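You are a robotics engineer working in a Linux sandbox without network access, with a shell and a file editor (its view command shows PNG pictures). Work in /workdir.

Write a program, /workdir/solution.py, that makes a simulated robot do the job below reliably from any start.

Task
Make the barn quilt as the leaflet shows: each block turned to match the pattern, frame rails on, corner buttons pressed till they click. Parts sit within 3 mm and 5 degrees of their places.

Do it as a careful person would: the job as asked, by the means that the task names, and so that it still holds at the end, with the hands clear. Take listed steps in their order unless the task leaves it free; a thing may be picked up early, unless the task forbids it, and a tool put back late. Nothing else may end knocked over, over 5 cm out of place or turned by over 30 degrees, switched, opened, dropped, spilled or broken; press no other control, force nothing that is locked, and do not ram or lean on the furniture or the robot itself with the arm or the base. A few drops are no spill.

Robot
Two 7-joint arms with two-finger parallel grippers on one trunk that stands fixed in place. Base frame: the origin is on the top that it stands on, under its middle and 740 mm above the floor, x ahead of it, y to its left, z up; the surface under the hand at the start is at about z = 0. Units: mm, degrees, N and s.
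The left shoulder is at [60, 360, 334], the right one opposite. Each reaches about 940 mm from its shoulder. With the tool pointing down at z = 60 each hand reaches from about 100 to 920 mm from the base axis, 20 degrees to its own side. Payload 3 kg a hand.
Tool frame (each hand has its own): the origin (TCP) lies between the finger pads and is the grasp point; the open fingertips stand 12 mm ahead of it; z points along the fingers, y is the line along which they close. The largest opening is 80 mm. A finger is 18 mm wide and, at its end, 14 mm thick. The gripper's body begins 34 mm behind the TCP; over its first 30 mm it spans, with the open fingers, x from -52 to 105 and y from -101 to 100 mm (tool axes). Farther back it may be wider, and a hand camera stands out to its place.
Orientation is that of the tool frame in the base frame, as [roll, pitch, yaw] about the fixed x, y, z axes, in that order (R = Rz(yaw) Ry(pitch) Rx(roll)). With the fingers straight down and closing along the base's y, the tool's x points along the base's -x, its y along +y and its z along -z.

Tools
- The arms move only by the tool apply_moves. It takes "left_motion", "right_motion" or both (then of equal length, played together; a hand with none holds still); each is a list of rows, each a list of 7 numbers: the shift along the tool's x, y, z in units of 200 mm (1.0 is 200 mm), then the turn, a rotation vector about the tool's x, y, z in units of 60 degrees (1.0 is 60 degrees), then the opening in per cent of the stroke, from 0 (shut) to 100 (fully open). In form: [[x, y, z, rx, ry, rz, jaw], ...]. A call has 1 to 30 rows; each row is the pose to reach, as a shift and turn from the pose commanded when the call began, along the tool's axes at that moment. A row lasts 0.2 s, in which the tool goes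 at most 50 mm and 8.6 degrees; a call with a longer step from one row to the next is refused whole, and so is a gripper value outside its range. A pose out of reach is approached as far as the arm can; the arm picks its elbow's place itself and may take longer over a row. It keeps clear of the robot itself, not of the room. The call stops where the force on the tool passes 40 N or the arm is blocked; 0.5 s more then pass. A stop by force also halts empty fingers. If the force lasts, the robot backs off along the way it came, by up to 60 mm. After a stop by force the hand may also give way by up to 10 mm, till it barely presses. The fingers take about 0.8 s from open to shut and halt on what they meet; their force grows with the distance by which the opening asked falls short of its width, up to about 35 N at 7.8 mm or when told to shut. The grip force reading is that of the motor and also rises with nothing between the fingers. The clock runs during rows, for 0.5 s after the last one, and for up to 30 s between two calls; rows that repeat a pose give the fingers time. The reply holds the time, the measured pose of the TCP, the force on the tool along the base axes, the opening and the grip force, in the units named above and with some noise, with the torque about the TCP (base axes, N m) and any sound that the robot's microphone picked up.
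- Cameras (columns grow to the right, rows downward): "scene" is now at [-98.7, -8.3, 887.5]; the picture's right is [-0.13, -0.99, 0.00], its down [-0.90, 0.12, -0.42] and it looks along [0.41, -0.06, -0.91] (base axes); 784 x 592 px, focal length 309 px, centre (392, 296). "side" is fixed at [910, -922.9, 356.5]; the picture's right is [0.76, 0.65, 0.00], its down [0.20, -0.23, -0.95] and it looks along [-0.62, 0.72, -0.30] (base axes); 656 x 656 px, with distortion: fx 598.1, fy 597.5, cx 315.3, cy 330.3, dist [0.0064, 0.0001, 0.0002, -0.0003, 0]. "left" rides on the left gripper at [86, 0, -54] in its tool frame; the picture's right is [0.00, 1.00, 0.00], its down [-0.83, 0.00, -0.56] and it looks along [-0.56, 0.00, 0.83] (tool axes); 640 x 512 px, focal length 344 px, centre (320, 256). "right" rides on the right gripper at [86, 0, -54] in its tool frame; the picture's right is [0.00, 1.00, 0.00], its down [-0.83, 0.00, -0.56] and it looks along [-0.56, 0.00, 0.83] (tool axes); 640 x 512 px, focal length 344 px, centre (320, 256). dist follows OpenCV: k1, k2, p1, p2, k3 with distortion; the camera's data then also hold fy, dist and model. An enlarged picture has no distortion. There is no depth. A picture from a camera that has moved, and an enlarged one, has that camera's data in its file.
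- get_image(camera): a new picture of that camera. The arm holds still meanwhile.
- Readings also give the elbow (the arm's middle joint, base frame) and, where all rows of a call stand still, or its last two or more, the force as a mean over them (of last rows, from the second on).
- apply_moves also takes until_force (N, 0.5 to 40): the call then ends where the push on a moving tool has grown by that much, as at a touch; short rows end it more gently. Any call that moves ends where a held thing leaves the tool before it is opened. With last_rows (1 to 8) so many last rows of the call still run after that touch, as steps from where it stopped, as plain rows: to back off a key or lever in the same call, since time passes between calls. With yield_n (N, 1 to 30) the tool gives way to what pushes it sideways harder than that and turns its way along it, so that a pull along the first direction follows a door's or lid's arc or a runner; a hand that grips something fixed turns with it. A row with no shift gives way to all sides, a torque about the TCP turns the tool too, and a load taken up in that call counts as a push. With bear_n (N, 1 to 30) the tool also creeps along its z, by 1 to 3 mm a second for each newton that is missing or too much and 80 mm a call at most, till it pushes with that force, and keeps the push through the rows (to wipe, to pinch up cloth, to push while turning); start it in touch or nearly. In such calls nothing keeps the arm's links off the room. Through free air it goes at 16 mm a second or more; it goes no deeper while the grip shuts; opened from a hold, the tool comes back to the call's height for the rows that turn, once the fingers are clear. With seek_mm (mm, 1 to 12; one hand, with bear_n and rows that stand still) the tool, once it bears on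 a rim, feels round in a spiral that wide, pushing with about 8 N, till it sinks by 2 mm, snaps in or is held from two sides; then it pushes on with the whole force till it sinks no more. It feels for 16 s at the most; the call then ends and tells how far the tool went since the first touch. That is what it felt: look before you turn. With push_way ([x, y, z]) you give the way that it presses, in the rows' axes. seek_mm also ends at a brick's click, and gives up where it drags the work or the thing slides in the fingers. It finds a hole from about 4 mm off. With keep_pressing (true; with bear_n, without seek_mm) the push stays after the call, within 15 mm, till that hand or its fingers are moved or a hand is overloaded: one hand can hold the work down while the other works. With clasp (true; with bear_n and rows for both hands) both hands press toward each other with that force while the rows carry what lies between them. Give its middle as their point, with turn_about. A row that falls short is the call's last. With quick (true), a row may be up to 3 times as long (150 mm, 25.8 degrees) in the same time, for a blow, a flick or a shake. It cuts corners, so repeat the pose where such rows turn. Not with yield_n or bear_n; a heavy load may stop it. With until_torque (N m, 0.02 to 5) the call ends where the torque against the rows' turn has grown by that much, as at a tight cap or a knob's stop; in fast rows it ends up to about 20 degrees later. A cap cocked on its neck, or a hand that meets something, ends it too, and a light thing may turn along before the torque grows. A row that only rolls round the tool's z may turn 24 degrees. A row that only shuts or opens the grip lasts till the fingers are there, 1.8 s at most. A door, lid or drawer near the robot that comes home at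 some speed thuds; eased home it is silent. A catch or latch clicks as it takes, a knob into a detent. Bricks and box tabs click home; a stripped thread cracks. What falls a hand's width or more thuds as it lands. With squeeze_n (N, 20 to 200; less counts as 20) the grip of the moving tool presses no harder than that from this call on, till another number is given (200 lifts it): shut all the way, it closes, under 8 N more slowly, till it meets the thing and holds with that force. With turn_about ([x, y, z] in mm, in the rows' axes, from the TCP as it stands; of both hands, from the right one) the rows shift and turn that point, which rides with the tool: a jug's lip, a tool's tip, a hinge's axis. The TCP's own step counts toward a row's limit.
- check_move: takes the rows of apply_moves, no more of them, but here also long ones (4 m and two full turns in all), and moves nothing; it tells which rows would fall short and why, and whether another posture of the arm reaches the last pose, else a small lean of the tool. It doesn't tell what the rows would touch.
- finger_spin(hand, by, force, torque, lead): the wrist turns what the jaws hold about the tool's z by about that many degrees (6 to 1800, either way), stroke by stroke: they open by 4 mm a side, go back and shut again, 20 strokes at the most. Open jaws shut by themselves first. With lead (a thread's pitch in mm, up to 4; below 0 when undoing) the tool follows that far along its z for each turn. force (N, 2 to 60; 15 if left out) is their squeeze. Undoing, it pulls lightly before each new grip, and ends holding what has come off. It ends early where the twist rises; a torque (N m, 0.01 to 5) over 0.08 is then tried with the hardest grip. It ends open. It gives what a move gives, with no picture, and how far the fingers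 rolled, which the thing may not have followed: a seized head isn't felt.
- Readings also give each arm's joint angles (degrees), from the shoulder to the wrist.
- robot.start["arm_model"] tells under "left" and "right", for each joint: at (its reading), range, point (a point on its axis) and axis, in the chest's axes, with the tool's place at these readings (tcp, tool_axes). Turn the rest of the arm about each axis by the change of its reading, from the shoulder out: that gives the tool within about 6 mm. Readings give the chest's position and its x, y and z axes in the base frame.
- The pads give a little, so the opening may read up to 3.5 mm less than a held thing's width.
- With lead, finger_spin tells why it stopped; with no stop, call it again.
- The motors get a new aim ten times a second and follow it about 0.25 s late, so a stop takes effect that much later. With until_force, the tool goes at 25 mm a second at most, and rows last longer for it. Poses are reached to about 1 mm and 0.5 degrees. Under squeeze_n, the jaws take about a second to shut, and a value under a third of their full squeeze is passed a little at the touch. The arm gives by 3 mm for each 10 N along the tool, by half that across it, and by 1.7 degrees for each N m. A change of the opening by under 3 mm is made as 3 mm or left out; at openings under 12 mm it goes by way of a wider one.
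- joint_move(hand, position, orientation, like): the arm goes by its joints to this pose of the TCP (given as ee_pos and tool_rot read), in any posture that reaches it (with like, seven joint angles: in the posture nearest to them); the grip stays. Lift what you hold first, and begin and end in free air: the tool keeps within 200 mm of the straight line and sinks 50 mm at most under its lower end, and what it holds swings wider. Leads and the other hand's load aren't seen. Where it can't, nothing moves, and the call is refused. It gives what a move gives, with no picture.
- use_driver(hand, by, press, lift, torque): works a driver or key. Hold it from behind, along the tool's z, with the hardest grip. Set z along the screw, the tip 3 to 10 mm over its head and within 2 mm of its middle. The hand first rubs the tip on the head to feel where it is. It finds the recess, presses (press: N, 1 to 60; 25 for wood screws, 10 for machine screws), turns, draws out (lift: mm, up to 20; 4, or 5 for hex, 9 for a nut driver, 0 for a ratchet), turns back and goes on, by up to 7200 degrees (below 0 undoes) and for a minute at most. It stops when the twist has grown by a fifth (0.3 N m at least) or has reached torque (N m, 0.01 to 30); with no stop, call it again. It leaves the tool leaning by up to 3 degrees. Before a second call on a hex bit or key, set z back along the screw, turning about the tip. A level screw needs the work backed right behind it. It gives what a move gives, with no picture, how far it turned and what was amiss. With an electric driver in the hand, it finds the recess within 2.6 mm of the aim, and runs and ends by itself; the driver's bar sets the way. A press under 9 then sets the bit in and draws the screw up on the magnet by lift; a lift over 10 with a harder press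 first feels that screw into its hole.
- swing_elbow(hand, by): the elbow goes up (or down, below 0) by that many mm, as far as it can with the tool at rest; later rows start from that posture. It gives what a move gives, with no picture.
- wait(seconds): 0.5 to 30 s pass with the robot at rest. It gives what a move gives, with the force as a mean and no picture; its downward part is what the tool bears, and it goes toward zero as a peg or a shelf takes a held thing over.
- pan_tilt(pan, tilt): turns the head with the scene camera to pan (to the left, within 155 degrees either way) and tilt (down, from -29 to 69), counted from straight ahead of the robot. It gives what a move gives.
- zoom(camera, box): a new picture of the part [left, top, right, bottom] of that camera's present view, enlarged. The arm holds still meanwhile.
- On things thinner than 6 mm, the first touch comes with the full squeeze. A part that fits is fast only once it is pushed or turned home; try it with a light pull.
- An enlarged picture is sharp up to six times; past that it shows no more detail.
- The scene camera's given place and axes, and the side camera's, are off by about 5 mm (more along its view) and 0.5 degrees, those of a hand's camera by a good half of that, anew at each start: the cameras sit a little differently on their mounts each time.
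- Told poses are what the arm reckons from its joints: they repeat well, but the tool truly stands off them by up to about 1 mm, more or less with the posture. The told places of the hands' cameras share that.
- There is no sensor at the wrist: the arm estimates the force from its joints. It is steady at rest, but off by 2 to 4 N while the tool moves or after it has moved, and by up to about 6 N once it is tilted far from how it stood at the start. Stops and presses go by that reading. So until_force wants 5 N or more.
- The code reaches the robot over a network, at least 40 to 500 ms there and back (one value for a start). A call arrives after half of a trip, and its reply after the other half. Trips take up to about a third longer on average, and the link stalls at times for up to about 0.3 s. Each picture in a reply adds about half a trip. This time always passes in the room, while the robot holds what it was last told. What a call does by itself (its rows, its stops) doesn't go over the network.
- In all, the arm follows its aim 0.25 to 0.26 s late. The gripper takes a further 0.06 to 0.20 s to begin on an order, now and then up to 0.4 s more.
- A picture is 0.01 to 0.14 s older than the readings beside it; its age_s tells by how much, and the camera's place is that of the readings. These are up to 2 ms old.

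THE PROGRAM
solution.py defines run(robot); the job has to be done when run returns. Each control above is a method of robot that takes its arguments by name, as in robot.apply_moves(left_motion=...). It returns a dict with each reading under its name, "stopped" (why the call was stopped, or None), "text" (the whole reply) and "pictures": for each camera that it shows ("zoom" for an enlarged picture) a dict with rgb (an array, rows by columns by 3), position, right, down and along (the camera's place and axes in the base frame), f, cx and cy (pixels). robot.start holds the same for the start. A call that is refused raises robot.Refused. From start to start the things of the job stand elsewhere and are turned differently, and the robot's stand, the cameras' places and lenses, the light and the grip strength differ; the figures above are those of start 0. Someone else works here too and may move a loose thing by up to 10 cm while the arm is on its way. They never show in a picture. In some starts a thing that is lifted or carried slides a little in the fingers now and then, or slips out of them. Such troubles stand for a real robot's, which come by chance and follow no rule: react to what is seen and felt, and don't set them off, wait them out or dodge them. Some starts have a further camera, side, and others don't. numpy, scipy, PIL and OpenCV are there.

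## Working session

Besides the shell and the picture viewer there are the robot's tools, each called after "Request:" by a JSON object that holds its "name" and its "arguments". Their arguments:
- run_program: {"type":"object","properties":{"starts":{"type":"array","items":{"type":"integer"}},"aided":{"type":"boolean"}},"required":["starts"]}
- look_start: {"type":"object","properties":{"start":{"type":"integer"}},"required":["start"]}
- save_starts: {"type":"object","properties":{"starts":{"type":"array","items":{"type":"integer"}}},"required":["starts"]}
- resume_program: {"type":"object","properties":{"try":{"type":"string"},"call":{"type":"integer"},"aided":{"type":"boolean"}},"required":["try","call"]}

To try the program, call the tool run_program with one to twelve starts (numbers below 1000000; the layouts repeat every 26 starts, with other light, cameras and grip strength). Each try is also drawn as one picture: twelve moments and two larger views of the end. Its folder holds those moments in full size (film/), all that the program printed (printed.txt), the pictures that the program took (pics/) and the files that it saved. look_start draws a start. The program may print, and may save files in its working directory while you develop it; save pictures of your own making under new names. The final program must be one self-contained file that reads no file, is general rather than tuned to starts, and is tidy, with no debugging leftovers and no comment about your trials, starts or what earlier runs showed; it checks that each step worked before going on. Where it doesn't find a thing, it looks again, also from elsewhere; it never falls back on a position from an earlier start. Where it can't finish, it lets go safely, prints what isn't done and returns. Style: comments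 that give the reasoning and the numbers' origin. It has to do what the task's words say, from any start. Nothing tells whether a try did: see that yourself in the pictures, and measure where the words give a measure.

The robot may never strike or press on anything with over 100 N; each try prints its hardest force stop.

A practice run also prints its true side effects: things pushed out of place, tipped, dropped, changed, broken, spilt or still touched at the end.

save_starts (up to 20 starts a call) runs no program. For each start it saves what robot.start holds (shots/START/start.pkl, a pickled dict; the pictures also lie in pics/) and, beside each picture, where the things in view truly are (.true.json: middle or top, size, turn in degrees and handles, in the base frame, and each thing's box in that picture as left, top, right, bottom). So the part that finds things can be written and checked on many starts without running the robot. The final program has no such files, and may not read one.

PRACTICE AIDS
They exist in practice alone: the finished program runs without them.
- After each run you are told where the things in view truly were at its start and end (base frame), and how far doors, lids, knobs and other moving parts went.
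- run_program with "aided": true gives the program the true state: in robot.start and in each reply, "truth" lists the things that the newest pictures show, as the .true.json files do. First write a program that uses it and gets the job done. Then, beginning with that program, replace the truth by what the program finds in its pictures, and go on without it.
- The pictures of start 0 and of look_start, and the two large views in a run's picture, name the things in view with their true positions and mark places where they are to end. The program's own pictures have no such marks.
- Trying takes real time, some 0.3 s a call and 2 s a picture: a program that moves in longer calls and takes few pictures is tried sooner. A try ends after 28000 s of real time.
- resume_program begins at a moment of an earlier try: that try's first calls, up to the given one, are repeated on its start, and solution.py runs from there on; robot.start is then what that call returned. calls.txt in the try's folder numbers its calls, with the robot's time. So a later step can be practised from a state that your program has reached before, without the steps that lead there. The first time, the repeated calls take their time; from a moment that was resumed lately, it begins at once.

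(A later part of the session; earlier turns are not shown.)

```bash
cd /workdir; . dev/f.sh; python dev/calls.py 017_start51 416-426 450-455 | cut -c1-200; f 017_start51 412 426; grep -n "CRASH" dev/fake.py | cut -c1-300; cat dev/troubles.py | cut -c1-220
```

```text
416 apply r 1 609.2 [313.7, -197.0, 58.2] [-179  -15 -133] [  21    5   10 -162  -11  153   41] w 23.5 F [2.5, 0.8, -1.3] 
418 get_image right
419 apply r 1 611.4 [314.4, -197.6, 58.1] [-180  -14 -132] [  21    5   10 -163  -11  153   40] w 23.5 F [2.7, 2.6, -0.6] 
420 apply r 7 613.4 [314.8, -197.1, 53.0] [ 180  -14 -133] [  21    6   10 -162  -11  154   41] w 23.5 F [1.1, 0.4, -0.4] stopped in row 6 (right hand): the force on the tool changed by as much as was
421 apply r 3 628.4 [317.9, -201.6, 46.0] [-179  -14 -133] [  21    8    9 -162  -14  156   42] w 23.5 F [-0.5, 0.0, 7.0] the right tool went since the first touch: [2.7, -4.8, 0.2] | stops so far: 1,
422 apply r 1 629.2 [317.9, -201.6, 48.2] [-179  -14 -133] [  21    8    9 -162  -13  155   42] w 23.5 F [0.9, 0.5, -0.7] stops so far: 1, the hardest at 40 N
423 apply r 1 630.2 [317.9, -201.6, 48.1] [-179  -14 -133] [  21    8    9 -162  -13  155   42] w 34.6 F [0.9, 0.9, -0.3] stops so far: 1, the hardest at 40 N
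424 apply r 1 631.0 [317.7, -201.1, 64.9] [-179  -14 -133] [  20    3   10 -163  -10  152   39] w 34.6 F [1.8, 1.0, -1.5] stops so far: 1, the hardest at 40 N
425 apply r 1 632.2 [317.8, -201.0, 64.7] [-179  -14 -133] [  20    4   10 -163  -10  152   39] w 0.0 F [1.9, 1.1, -1.5] stops so far: 1, the hardest at 40 N
426 apply r 22 636.5 [318.2, -201.0, 46.2] [-179  -14 -133] [  21    8    9 -162  -14  156   42] w 0.0 F [0.8, 0.3, 0.8] stops so far: 1, the hardest at 40 N | stopped in row 18 (right hand): the forc
450 apply r 1 668.2 [324.6, -325.8, 49.7] [179 -30 137] [ -56   12   50 -163   15  146   68] w 34.6 F [1.7, -0.4, 0.9] stops so far: 1, the hardest at 40 N
451 apply r 1 669.2 [324.4, -326.0, 66.1] [179 -30 137] [ -58    7   55 -163   22  141   65] w 34.6 F [1.1, 0.3, 1.0] stops so far: 1, the hardest at 40 N
452 apply r 1 670.4 [324.5, -326.1, 66.0] [179 -30 137] [ -58    7   55 -163   22  141   65] w 0.0 F [1.0, 0.1, 0.8] stops so far: 1, the hardest at 40 N
453 apply r 22 674.6 [324.5, -326.5, 47.2] [179 -30 137] [ -55   13   50 -163   15  146   69] w 0.0 F [2.5, 0.5, 1.0] stops so far: 2, the hardest at 40 N | stopped in row 18 (right hand): the force o
454 apply r 1 675.4 [324.5, -326.3, 66.4] [179 -30 137] [ -58    6   55 -163   22  141   64] w 0.0 F [0.8, -0.1, -0.5] stops so far: 2, the hardest at 40 N
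455 apply r 3 676.6 [325.1, -326.2, 136.0] [180 -30 137] [ -54  -18   55 -162   38  119   54] w 0.0 F [1.3, 0.0, -0.6] stops so far: 2, the hardest at 40 N
[413] held counts 74 67 75 [ 0.  -0.  -0.2  0.  -0.1  0. ]
[413] miss [0.3 0.6 0.3] grasp [ 0.2 -0.  22.5] (0.87, array([ 377.9, -257.2,    0.8]), -43.30)
[415] down 31.40 26.20 [2.3, 1.2, -0.3]
[418] held counts 69 69 74 [-0.  -0.  -0.2 -0.   0.1  0. ]
[418] miss [0.8 0.3 0.7] grasp [ 0.3  0.1 22.8] (0.86, array([ 377.8, -257.5,    0.7]), -43.33)
[420] down 30.22 25.83 [1.1, 0.4, -0.4]
[421] seek , 334.1]
[426] press 9 0.22 [0.8, 0.3, 0.8] False
102:                    if not until_force: s.log.append(f'CRASH t={s.t:.0f}')
123:            if s.hit(hand,tool_at(hand,x))>0: s.log.append('CRASH jm')

class Trouble:
    """random slips, slides and moved things for the stand-in robot"""
    def __init__(t,seed): t.rng=np.random.default_rng(seed);t.n=0
    def __call__(t,s,h):
        if s.held[h] and s.held[h][0] is not s.board and s.held[h][0].T[2,3]>30:
            u=t.rng.uniform()
            if u<.012 and t.n<3:
                t.n+=1;p=s.held[h][0];s.drop(h);s.w[h]=.2;return True
            if u<.03:
                p,G=s.held[h];s.held[h]=(p,shift(t.rng.uniform(-2,2),0,t.rng.uniform(0,2))@turn(1,t.rng.uniform(-3,3))@G)
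        return False
```

```bash
cd /workdir; ls shots | sort -n | tr '\n' ' '; echo; ls dev/*.py | tr '\n' ' '; cat dev/load.py; cat dev/world.py | cut -c1-200 | head -40
```

```text
0 1 2 3 4 5 6 7 8 9 10 11 12 13 14 15 16 17 18 19 20 21 22 23 24 25 26 27 28 29 
dev/_all.py dev/base0.py dev/calls.py dev/col.py dev/col2.py dev/diag.py dev/dims.py dev/fake.py dev/kin0.py dev/lay.py dev/leaf.py dev/load.py dev/mast.py dev/mem.py dev/mkdrop.py dev/mont.py dev/real.py dev/show.py dev/sim.py dev/sph0.py dev/stops.py dev/sub.py dev/t1.py dev/t2.py dev/t3.py dev/t4.py dev/t5.py dev/t6.py dev/t7.py dev/t8.py dev/t9.py dev/t_b.py dev/t_board.py dev/t_board2.py dev/t_c.py dev/t_cm.py dev/t_det.py dev/t_held.py dev/t_jm.py dev/t_loose.py dev/t_room.py dev/t_route.py dev/t_route2.py dev/t_s.py dev/t_shares.py dev/t_stray.py dev/t_survey.py dev/tab.py dev/troubles.py dev/vis0.py dev/world.py dev/x_drop.py dev/x_jm.py dev/x_seek.py dev/z_debug.py import glob,pickle,json,time,sys
_src=''.join(open(f).read() for f in sorted(glob.glob('/workdir/src/[a-z]_*.py')))
open('/workdir/dev/_all.py','w').write(_src)
exec(compile(_src,'/workdir/dev/_all.py','exec'))
np.set_printoptions(suppress=True,precision=2,linewidth=180)
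PAL=np.array([(200,160,120),(255,255,255),(40,90,150),(0,220,240),(0,0,220),(220,40,0),(0,160,0),(40,40,40)],np.uint8)
def postures(r): return {h:np.array(r[h+'_joint angles'])*SIGNS[h]+ZEROS[h] for h in SIGNS}
def canvas(v,labels=False):
    im=v.rgb[:,:,::-1].astype(np.uint8).copy()
    if labels: return PAL[v.labels]
    im[v.labels==UNSEEN]//=2;return im
def draw(im,v,P,col=(255,0,255)):
    l=v.local(P);l=l[l[:,2]>10]
    if len(l)>2: cv2.polylines(im,[cv2.convexHull(np.int32(v.pixels(l)*8))],True,col,1,shift=3)
def sheet(ims,cols,out='/workdir/dev/a.png',sc=1):
    ims=[cv2.resize(a,None,fx=sc,fy=sc,interpolation=cv2.INTER_AREA) for a in ims]
    H=max(a.shape[0] for a in ims);W=max(a.shape[1] for a in ims)
    ims=[cv2.copyMakeBorder(a,0,H-a.shape[0],0,W-a.shape[1],0) for a in ims]
    while len(ims)%cols: ims.append(ims[0]*0)
    cv2.imwrite(out,np.vstack([np.hstack(ims[k:k+cols]) for k in range(0,len(ims),cols)]))
# true layouts for the offline work
import sys;sys.path.insert(0,'/workdir/dev')
from lay import things
NAME={'yellow block':CENTRE,'blue striped block':STRIPED,'red triangle block':TRIANGLE,'green frame rail':RAIL,'white corner button':BUTTON}
ROOMS=pickle.load(open('/workdir/dev/rooms.pkl','rb'))
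def room_of(i):
    r=Room.__new__(Room);r.__dict__.update(ROOMS[i]);r.clutter=np.zeros((0,3));return r
def layout(i,seed=0):
    th=things(i);rng=np.random.default_rng(seed+i)
    b=[t for t in th if t['name'][0]=='q'][0];board=Board(flat(*b['centre'][:2],b['yaw']))
    parts=[Part(NAME[t['name']],flat(*t['centre'][:2],t['yaw']+(90*rng.integers(4) if NAME[t['name']] is not RAIL else 0))) for t in th if t['name'] in NAME]
    room=room_of(i)
    while sum(p.kind is BUTTON for p in parts)<4:
        bs=[p for p in parts if p.kind is BUTTON];c=bs[rng.integers(len(bs))].T[:2,3]+rng.uniform(-110,110,2);n=Part(BUTTON,flat(*c,0));big=apply(n.T,circle(35,0))
        if all(overlap(big,s)==0 for s in [p.corners() for p in parts]+[apply(board.T,SLAB)]) and room.clearance(np.array([[*c,20]]))[0]>40 and np.hypot(*(c-[60,-360]))>170: parts.append(n)
    return room,board,parts
def _kind(n): return [k for k in STEPS if k.name==n][0]
Kind.__reduce__=lambda s:(_kind,(s.name,))
```

Request:
{"name": "save_starts", "arguments": {"starts": [520,521,522,523,524,525,526,527,528,529,530,531,532,533,534,535,536,537,538,539]}}

```text
shots/520: start.pkl, pics/000_scene.true.json, pics/000_right.true.json, pics/000_left.true.json, pics/000_side.true.json
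shots/521: start.pkl, pics/000_scene.true.json, pics/000_right.true.json, pics/000_left.true.json, pics/000_side.true.json
shots/522: start.pkl, pics/000_scene.true.json, pics/000_right.true.json, pics/000_left.true.json, pics/000_side.true.json
shots/523: start.pkl, pics/000_scene.true.json, pics/000_right.true.json, pics/000_left.true.json, pics/000_side.true.json
shots/524: start.pkl, pics/000_scene.true.json, pics/000_right.true.json, pics/000_left.true.json, pics/000_side.true.json
shots/525: start.pkl, pics/000_scene.true.json, pics/000_right.true.json, pics/000_left.true.json, pics/000_side.true.json
shots/526: start.pkl, pics/000_scene.true.json, pics/000_right.true.json, pics/000_left.true.json, pics/000_side.true.json
shots/527: start.pkl, pics/000_scene.true.json, pics/000_right.true.json, pics/000_left.true.json, pics/000_side.true.json
shots/528: start.pkl, pics/000_scene.true.json, pics/000_right.true.json, pics/000_left.true.json, pics/000_side.true.json
shots/529: start.pkl, pics/000_scene.true.json, pics/000_right.true.json, pics/000_left.true.json, pics/000_side.true.json
shots/530: start.pkl, pics/000_scene.true.json, pics/000_right.true.json, pics/000_left.true.json, pics/000_side.true.json
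shots/531: start.pkl, pics/000_scene.true.json, pics/000_right.true.json, pics/000_left.true.json, pics/000_side.true.json
shots/532: start.pkl, pics/000_scene.true.json, pics/000_right.true.json, pics/000_left.true.json, pics/000_side.true.json
shots/533: start.pkl, pics/000_scene.true.json, pics/000_right.true.json, pics/000_left.true.json, pics/000_side.true.json
shots/534: start.pkl, pics/000_scene.true.json, pics/000_right.true.json, pics/000_left.true.json, pics/000_side.true.json
shots/535: start.pkl, pics/000_scene.true.json, pics/000_right.true.json, pics/000_left.true.json, pics/000_side.true.json
shots/536: start.pkl, pics/000_scene.true.json, pics/000_right.true.json, pics/000_left.true.json, pics/000_side.true.json
shots/537: start.pkl, pics/000_scene.true.json, pics/000_right.true.json, pics/000_left.true.json, pics/000_side.true.json
shots/538: start.pkl, pics/000_scene.true.json, pics/000_right.true.json, pics/000_left.true.json, pics/000_side.true.json
shots/539: start.pkl, pics/000_scene.true.json, pics/000_right.true.json, pics/000_left.true.json, pics/000_side.true.json
```

```bash
cd /workdir; cat dev/t_room.py | cut -c1-240; cat dev/t_det.py | cut -c1-240; cat dev/lay.py | cut -c1-200
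```

```text
exec(open('/workdir/dev/load.py').read())
ims=[];pat=[];rooms={}
for i in range(30):
    s=pickle.load(open(f'shots/{i}/start.pkl','rb'));t0=time.time();v=View(s['pictures']['scene'],Camera());hide_robot(v,postures(s));raw=v.without([])
    r=Room(v);rooms[i]=dict(r.__dict__)
    L=inverse(r.table)@r.leaflet
    print(i,r.table[:2,3].round(),round(yaw_of(r.table),1),r.half.round(),r.leaflet[:2,3].round(),round(yaw_of(L),1),round(r.half[0]-L[0,3]),round(L[1,3]),len(r.clutter),round(time.time()-t0,2))
    im=canvas(raw);draw(im,v,apply(r.leaflet,LEAFLET_SOLID));draw(im,v,np.c_[r.area(),np.zeros(4)],(0,255,255))
    for u in v.pixels(v.local(r.clutter*[1,1,0])): cv2.circle(im,tuple(np.int32(u)),2,(0,0,255),-1)
    ims.append(im[40:460,120:660])
    G=apply(r.leaflet,(np.linspace(.5,0,120)[:,None,None]*SLOPE+np.linspace(-90,-215,104)[None,:,None]*np.array([0,1,0])).reshape(-1,3)).reshape(120,104,3)
    u=v.pixels(v.local(G)).astype(np.float32);pat.append(cv2.remap(s['pictures']['scene']['rgb'][:,:,::-1].copy(),u[...,0],u[...,1],cv2.INTER_CUBIC))
sheet(ims[:12],4,sc=.85);sheet(pat,10,'dev/b.png',1.5);pickle.dump(rooms,open('dev/rooms.pkl','wb'))
exec(open('/workdir/dev/load.py').read())
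NAME={'yellow block':CENTRE,'blue striped block':STRIPED,'red triangle block':TRIANGLE,'green frame rail':RAIL,'white corner button':BUTTON}
def detect(v,room,board):
    v.hide(apply(room.leaflet,LEAFLET_SOLID));fit=find_board(v,board,room.area(90))
    w=v.without([apply(fit.T,s) for s in board.solids()] if fit else []);out=[]
    for k in STEPS:
        if k is BUTTON: w=w.without([p.corners() for p in out])
        out+=[Part(k,T) for T in find_parts(w,k,room.area(15))]
    return fit,out
def report(tag,fit,parts,truth):
    e=[]
    for t in truth:
        if t['name'] in NAME:
            c=[p for p in parts if p.kind is NAME[t['name']] and gap(p.T,shift(*t['centre']))<25]
            if c: e.append([*(c[0].T[:2,3]-t['centre'][:2]),wrap(yaw_of(c[0].T)-t['yaw'],90) if not c[0].kind.round else 0])
    e=np.array(e) if e else np.zeros((1,3))
    print(tag,[sum(p.kind is k for p in parts) for k in STEPS],'matched',len(e),'mean',e.mean(0),'maxdev',abs(e-e.mean(0)).max(0),'board',fit and (fit.T[:3,3]-truth[0]['centre']+[0,0,14],round(fit.share,2)))
def show(v,fit,parts):
    im=canvas(v)
    for p in parts:
        draw(im,v,p.corners())
        if p.kind.patch is not None: draw(im,v,apply(p.T,p.kind.patch),(0,255,0))
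    if fit: draw(im,v,apply(fit.T,SLAB),(0,255,255))
    return im
if __name__=='__main__':
  ims=[]
  for i in (0,1,2,4,5,6,7,8,9,10,11,12):
    cam=Camera();d=pickle.load(open(f'runs/008_start{i}/full.pkl','rb'));v=View(d['pic'],cam);hide_robot(v,postures(d['r']));room=Room(v)
    for n in ('zl','zr'):
        d=pickle.load(open(f'runs/008_start{i}/{n}.pkl','rb'));t0=time.time();v=View(d['pic'],cam);hide_robot(v,postures(d['r']))
        fit,parts=detect(v,room,Board(np.eye(4)));report(f'{i}{n} {time.time()-t0:.1f}s',fit,parts,d['truth']);ims.append(show(v,fit,parts))
  sheet(ims[:12],4,sc=.6)
  cam=Camera();d=pickle.load(open(f'runs/008_start0/full.pkl','rb'));v=View(d['pic'],cam);hide_robot(v,postures(d['r']));room=Room(v)
  def hv(n,cam):
      d=pickle.load(open(f'runs/005_start0/{n}.pkl','rb'));v=View(d['pic'],cam);hide_robot(v,postures(d['r']),'right');hide_fingers(v,d['r']['right_width']);return v,d
  for names in (['board0','board1','board2','board3','board4'],['board2','board3'],['board1','board3'],['board0','board2','board4']):
      cam=Camera();b=Board(flat(345,-240,-33));ok=calibrate(cam,[hv(n,cam)[0] for n in names],b)
      s=step_of(cam.mount);print(ok,s[:3],np.degrees(s[3:]),b.T[:3,3],yaw_of(b.T),[ (Fit(hv(n,cam)[0],b.T,b.outlines(),doubt([3,3,3],[1,1,2])).T[:3,3]-b.T[:3,3]) for n in ('board0','board1','board2','board3','board4')])
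  cam=Camera();b=Board(flat(345,-240,-33));calibrate(cam,[hv(n,cam)[0] for n in ['board0','board1','board2','board3','board4']],b);pickle.dump(cam.__dict__,open('dev/cam0.pkl','wb'))
  ims=[]
  for n in 'board0 board2 board3 board4 block_over block_near block_grip rail_over rail_near button_over button_near button_held'.split():
      t0=time.time();v,d=hv(n,cam);fit,parts=detect(v,room,b);report(f'{n} {time.time()-t0:.1f}s',fit,parts,d['truth']);ims.append(show(v,fit,parts))
  sheet(ims,4,'dev/b.png',.73)
import pickle,json,numpy as np,cv2
def things(i):
    s=pickle.load(open(f'/workdir/shots/{i}/start.pkl','rb'))
    th={}
    for c in s['pictures']:
        for t in json.load(open(f'/workdir/shots/{i}/pics/000_{c}.true.json'))['things']:
            th[(t['name'],tuple(t['centre']))]=t
    return list(th.values())
if __name__=='__main__':
    ims=[]
    k=0.33
    for i in range(26):
        im=np.full((290,390,3),255,np.uint8)
        P=lambda x,y:(int(170-y*k),int(250-x*k))
        for y in (360,-360):
            cv2.circle(im,P(60,y),int(90*k),(150,150,150),-1); cv2.circle(im,P(60,y),int(271*k),(200,200,200),1);cv2.circle(im,P(60,y),int(790*k),(200,200,200),1)
        cv2.circle(im,P(0,0),int(50*k),(0,0,0),-1)
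        out=[]
        for t in things(i):
            c=np.array(t['centre'][:2]);a=np.radians(t['yaw']);R=np.array([[np.cos(a),-np.sin(a)],[np.sin(a),np.cos(a)]])
            pts=[P(*(c+R@(np.array(t['size'][:2])/2*s))) for s in ([1,1],[1,-1],[-1,-1],[-1,1])]
            col={'q':(30,80,140),'y':(0,200,220),'b':(255,0,0),'r':(0,0,255),'g':(0,140,0),'w':(100,100,100)}[t['name'][0]]
            cv2.fillPoly(im,[np.array(pts)],col)
            if t['name'][0] in 'qg': out.append((t['name'][0],int(np.hypot(*(c-[60,-360]))),int(np.hypot(*(c-[60,360])))))
        print(i,out)
        cv2.putText(im,str(i),(5,20),0,0.7,(0,0,0),2); cv2.rectangle(im,(0,0),(389,289),(0,0,0))
        ims.append(im)
    while len(ims)%5: ims.append(ims[0]*0)
    cv2.imwrite('dev/a.png',np.vstack([np.hstack(ims[k:k+5]) for k in range(0,len(ims),5)]))
```

Request:
{"name": "save_starts", "arguments": {"starts": [540,541,542,543,544,545,546,547,548,549,550,551,552,553,554,555,556,557,558,559]}}

```text
shots/540: start.pkl, pics/000_scene.true.json, pics/000_right.true.json, pics/000_left.true.json, pics/000_side.true.json
shots/541: start.pkl, pics/000_scene.true.json, pics/000_right.true.json, pics/000_left.true.json, pics/000_side.true.json
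shots/542: start.pkl, pics/000_scene.true.json, pics/000_right.true.json, pics/000_left.true.json, pics/000_side.true.json
shots/543: start.pkl, pics/000_scene.true.json, pics/000_right.true.json, pics/000_left.true.json, pics/000_side.true.json
shots/544: start.pkl, pics/000_scene.true.json, pics/000_right.true.json, pics/000_left.true.json, pics/000_side.true.json
shots/545: start.pkl, pics/000_scene.true.json, pics/000_right.true.json, pics/000_left.true.json, pics/000_side.true.json
shots/546: start.pkl, pics/000_scene.true.json, pics/000_right.true.json, pics/000_left.true.json, pics/000_side.true.json
shots/547: start.pkl, pics/000_scene.true.json, pics/000_right.true.json, pics/000_left.true.json, pics/000_side.true.json
shots/548: start.pkl, pics/000_scene.true.json, pics/000_right.true.json, pics/000_left.true.json, pics/000_side.true.json
shots/549: start.pkl, pics/000_scene.true.json, pics/000_right.true.json, pics/000_left.true.json, pics/000_side.true.json
shots/550: start.pkl, pics/000_scene.true.json, pics/000_right.true.json, pics/000_left.true.json, pics/000_side.true.json
shots/551: start.pkl, pics/000_scene.true.json, pics/000_right.true.json, pics/000_left.true.json, pics/000_side.true.json
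shots/552: start.pkl, pics/000_scene.true.json, pics/000_right.true.json, pics/000_left.true.json, pics/000_side.true.json
shots/553: start.pkl, pics/000_scene.true.json, pics/000_right.true.json, pics/000_left.true.json, pics/000_side.true.json
shots/554: start.pkl, pics/000_scene.true.json, pics/000_right.true.json, pics/000_left.true.json, pics/000_side.true.json
shots/555: start.pkl, pics/000_scene.true.json, pics/000_right.true.json, pics/000_left.true.json, pics/000_side.true.json
shots/556: start.pkl, pics/000_scene.true.json, pics/000_right.true.json, pics/000_left.true.json, pics/000_side.true.json
shots/557: start.pkl, pics/000_scene.true.json, pics/000_right.true.json, pics/000_left.true.json, pics/000_side.true.json
shots/558: start.pkl, pics/000_scene.true.json, pics/000_right.true.json, pics/000_left.true.json, pics/000_side.true.json
shots/559: start.pkl, pics/000_scene.true.json, pics/000_right.true.json, pics/000_left.true.json, pics/000_side.true.json
```

Request:
{"name": "save_starts", "arguments": {"starts": [560,561,562,563,564,565,566,567,568,569,570,571,572,573,574,575,576,577,578,579]}}

```text
shots/560: start.pkl, pics/000_scene.true.json, pics/000_right.true.json, pics/000_left.true.json, pics/000_side.true.json
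shots/561: start.pkl, pics/000_scene.true.json, pics/000_right.true.json, pics/000_left.true.json, pics/000_side.true.json
shots/562: start.pkl, pics/000_scene.true.json, pics/000_right.true.json, pics/000_left.true.json, pics/000_side.true.json
shots/563: start.pkl, pics/000_scene.true.json, pics/000_right.true.json, pics/000_left.true.json, pics/000_side.true.json
shots/564: start.pkl, pics/000_scene.true.json, pics/000_right.true.json, pics/000_left.true.json, pics/000_side.true.json
shots/565: start.pkl, pics/000_scene.true.json, pics/000_right.true.json, pics/000_left.true.json, pics/000_side.true.json
shots/566: start.pkl, pics/000_scene.true.json, pics/000_right.true.json, pics/000_left.true.json, pics/000_side.true.json
shots/567: start.pkl, pics/000_scene.true.json, pics/000_right.true.json, pics/000_left.true.json, pics/000_side.true.json
shots/568: start.pkl, pics/000_scene.true.json, pics/000_right.true.json, pics/000_left.true.json, pics/000_side.true.json
shots/569: start.pkl, pics/000_scene.true.json, pics/000_right.true.json, pics/000_left.true.json, pics/000_side.true.json
shots/570: start.pkl, pics/000_scene.true.json, pics/000_right.true.json, pics/000_left.true.json, pics/000_side.true.json
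shots/571: start.pkl, pics/000_scene.true.json, pics/000_right.true.json, pics/000_left.true.json, pics/000_side.true.json
shots/572: start.pkl, pics/000_scene.true.json, pics/000_right.true.json, pics/000_left.true.json, pics/000_side.true.json
shots/573: start.pkl, pics/000_scene.true.json, pics/000_right.true.json, pics/000_left.true.json, pics/000_side.true.json
shots/574: start.pkl, pics/000_scene.true.json, pics/000_right.true.json, pics/000_left.true.json, pics/000_side.true.json
shots/575: start.pkl, pics/000_scene.true.json, pics/000_right.true.json, pics/000_left.true.json, pics/000_side.true.json
shots/576: start.pkl, pics/000_scene.true.json, pics/000_right.true.json, pics/000_left.true.json, pics/000_side.true.json
shots/577: start.pkl, pics/000_scene.true.json, pics/000_right.true.json, pics/000_left.true.json, pics/000_side.true.json
shots/578: start.pkl, pics/000_scene.true.json, pics/000_right.true.json, pics/000_left.true.json, pics/000_side.true.json
shots/579: start.pkl, pics/000_scene.true.json, pics/000_right.true.json, pics/000_left.true.json, pics/000_side.true.json
```

```bash
cd /workdir; cat > dev/t_room2.py <<'E'
exec(open('/workdir/dev/load.py').read());exec(open('/workdir/dev/world.py').read())
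import os
ims=[]
for i in sorted(int(x) for x in os.listdir('shots') if int(x)>=500):
    s=pickle.load(open(f'shots/{i}/start.pkl','rb'));cam=Camera();v=View(s['pictures']['scene'],cam);hide_robot(v,postures(s));ref=room_of(i%26)
    try: r=Room(v)
    except Setback as e: print(i,'FAIL',e);continue
    wall=lambda r:r.table@shift(r.half[0])
    v.hide(apply(r.leaflet,LEAFLET_SOLID))
    # colour classes at the true tops of the parts
    sh={}
    for t in things(i):
        if t['name'] in NAME:
            k=NAME[t['name']];T=flat(*t['centre'][:2],t['yaw'])
            best=np.nanmax([0]+[colour_share(v,k,shift(*o)@T@Q,k.top_colours) for o in lattice(*[np.arange(-15,16,3)]*2) for Q in QUARTERS[:1 if k.patch is None else 4]])
            if best>0: sh.setdefault(k.name[0],[]).append(best)
    d=[(inverse(wall(ref))@wall(r))[0,3],wrap(yaw_of(r.table)-yaw_of(ref.table)),gap(r.leaflet,ref.leaflet),wrap(yaw_of(r.leaflet)-yaw_of(ref.leaflet))]
    med={k:round(float(np.median(x)),2) for k,x in sh.items()}
    if abs(d[0])>25 or abs(d[1])>2.5 or d[2]>22 or abs(d[3])>3 or min(med.values())<.75: print(i,np.round(d),r.half-ref.half,med,int(np.median(v.rgb[v.labels==TABLE][:,1])))
print('done')
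E
python dev/t_room2.py
```

```text
522 [-26.  -0.  24.  -0.] [-3.36  0.16] {'y': 0.94, 'b': 1.0, 'r': 1.0, 'f': 0.9, 'c': 1.0} 117
527 [ 2.  0. 24.  0.] [-5.01 -6.85] {'y': 0.97, 'b': 1.0, 'r': 1.0, 'f': 0.96, 'c': 1.0} 101
530 [12.  0.  5. -1.] [ 6. -6.] {'y': 1.0, 'b': 1.0, 'r': 1.0, 'f': 1.0, 'c': 0.65} 108
533 [-36.  -1.  29.  -0.] [ -9.1 -14.5] {'y': 0.97, 'b': 1.0, 'r': 1.0, 'f': 1.0, 'c': 1.0} 101
540 [ 4.  0. 25. -0.] [  4.24 -12.73] {'y': 0.97, 'b': 1.0, 'r': 1.0, 'f': 1.0, 'c': 1.0} 111
541 [-12.   0.   5.   2.] [-9. -3.] {'y': 0.92, 'b': 1.0, 'r': 1.0, 'f': 0.57, 'c': 1.0} 128
542 [30.  0. 31.  1.] [ 0. 12.] {'y': 0.97, 'b': 0.96, 'r': 1.0, 'f': 1.0, 'c': 1.0} 107
548 [-12.   0.  10.   0.] [-3. -6.] {'y': 0.97, 'b': 1.0, 'r': 1.0, 'f': 0.71, 'c': 1.0} 103
550 [12.  0.  5.  3.] [183.   3.] {'y': 0.97, 'b': 1.0, 'r': 1.0, 'f': 1.0, 'c': 1.0} 111
559 [-31.  -1.  23.   0.] [-6.98  8.83] {'y': 0.97, 'b': 1.0, 'r': 1.0, 'f': 0.99, 'c': 1.0} 109
567 [-6.  0. 11.  0.] [-6.  0.] {'y': 0.97, 'b': 1.0, 'r': 1.0, 'f': 0.29, 'c': 1.0} 109
568 [18.  0. 20.  1.] [ 0. 12.] {'y': 0.94, 'b': 1.0, 'r': 1.0, 'f': 0.61, 'c': 1.0} 116
578 [-18.   0.  14.  -1.] [ -3. -42.] {'y': 0.92, 'b': 1.0, 'r': 1.0, 'f': 0.72, 'c': 1.0} 124
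done
```

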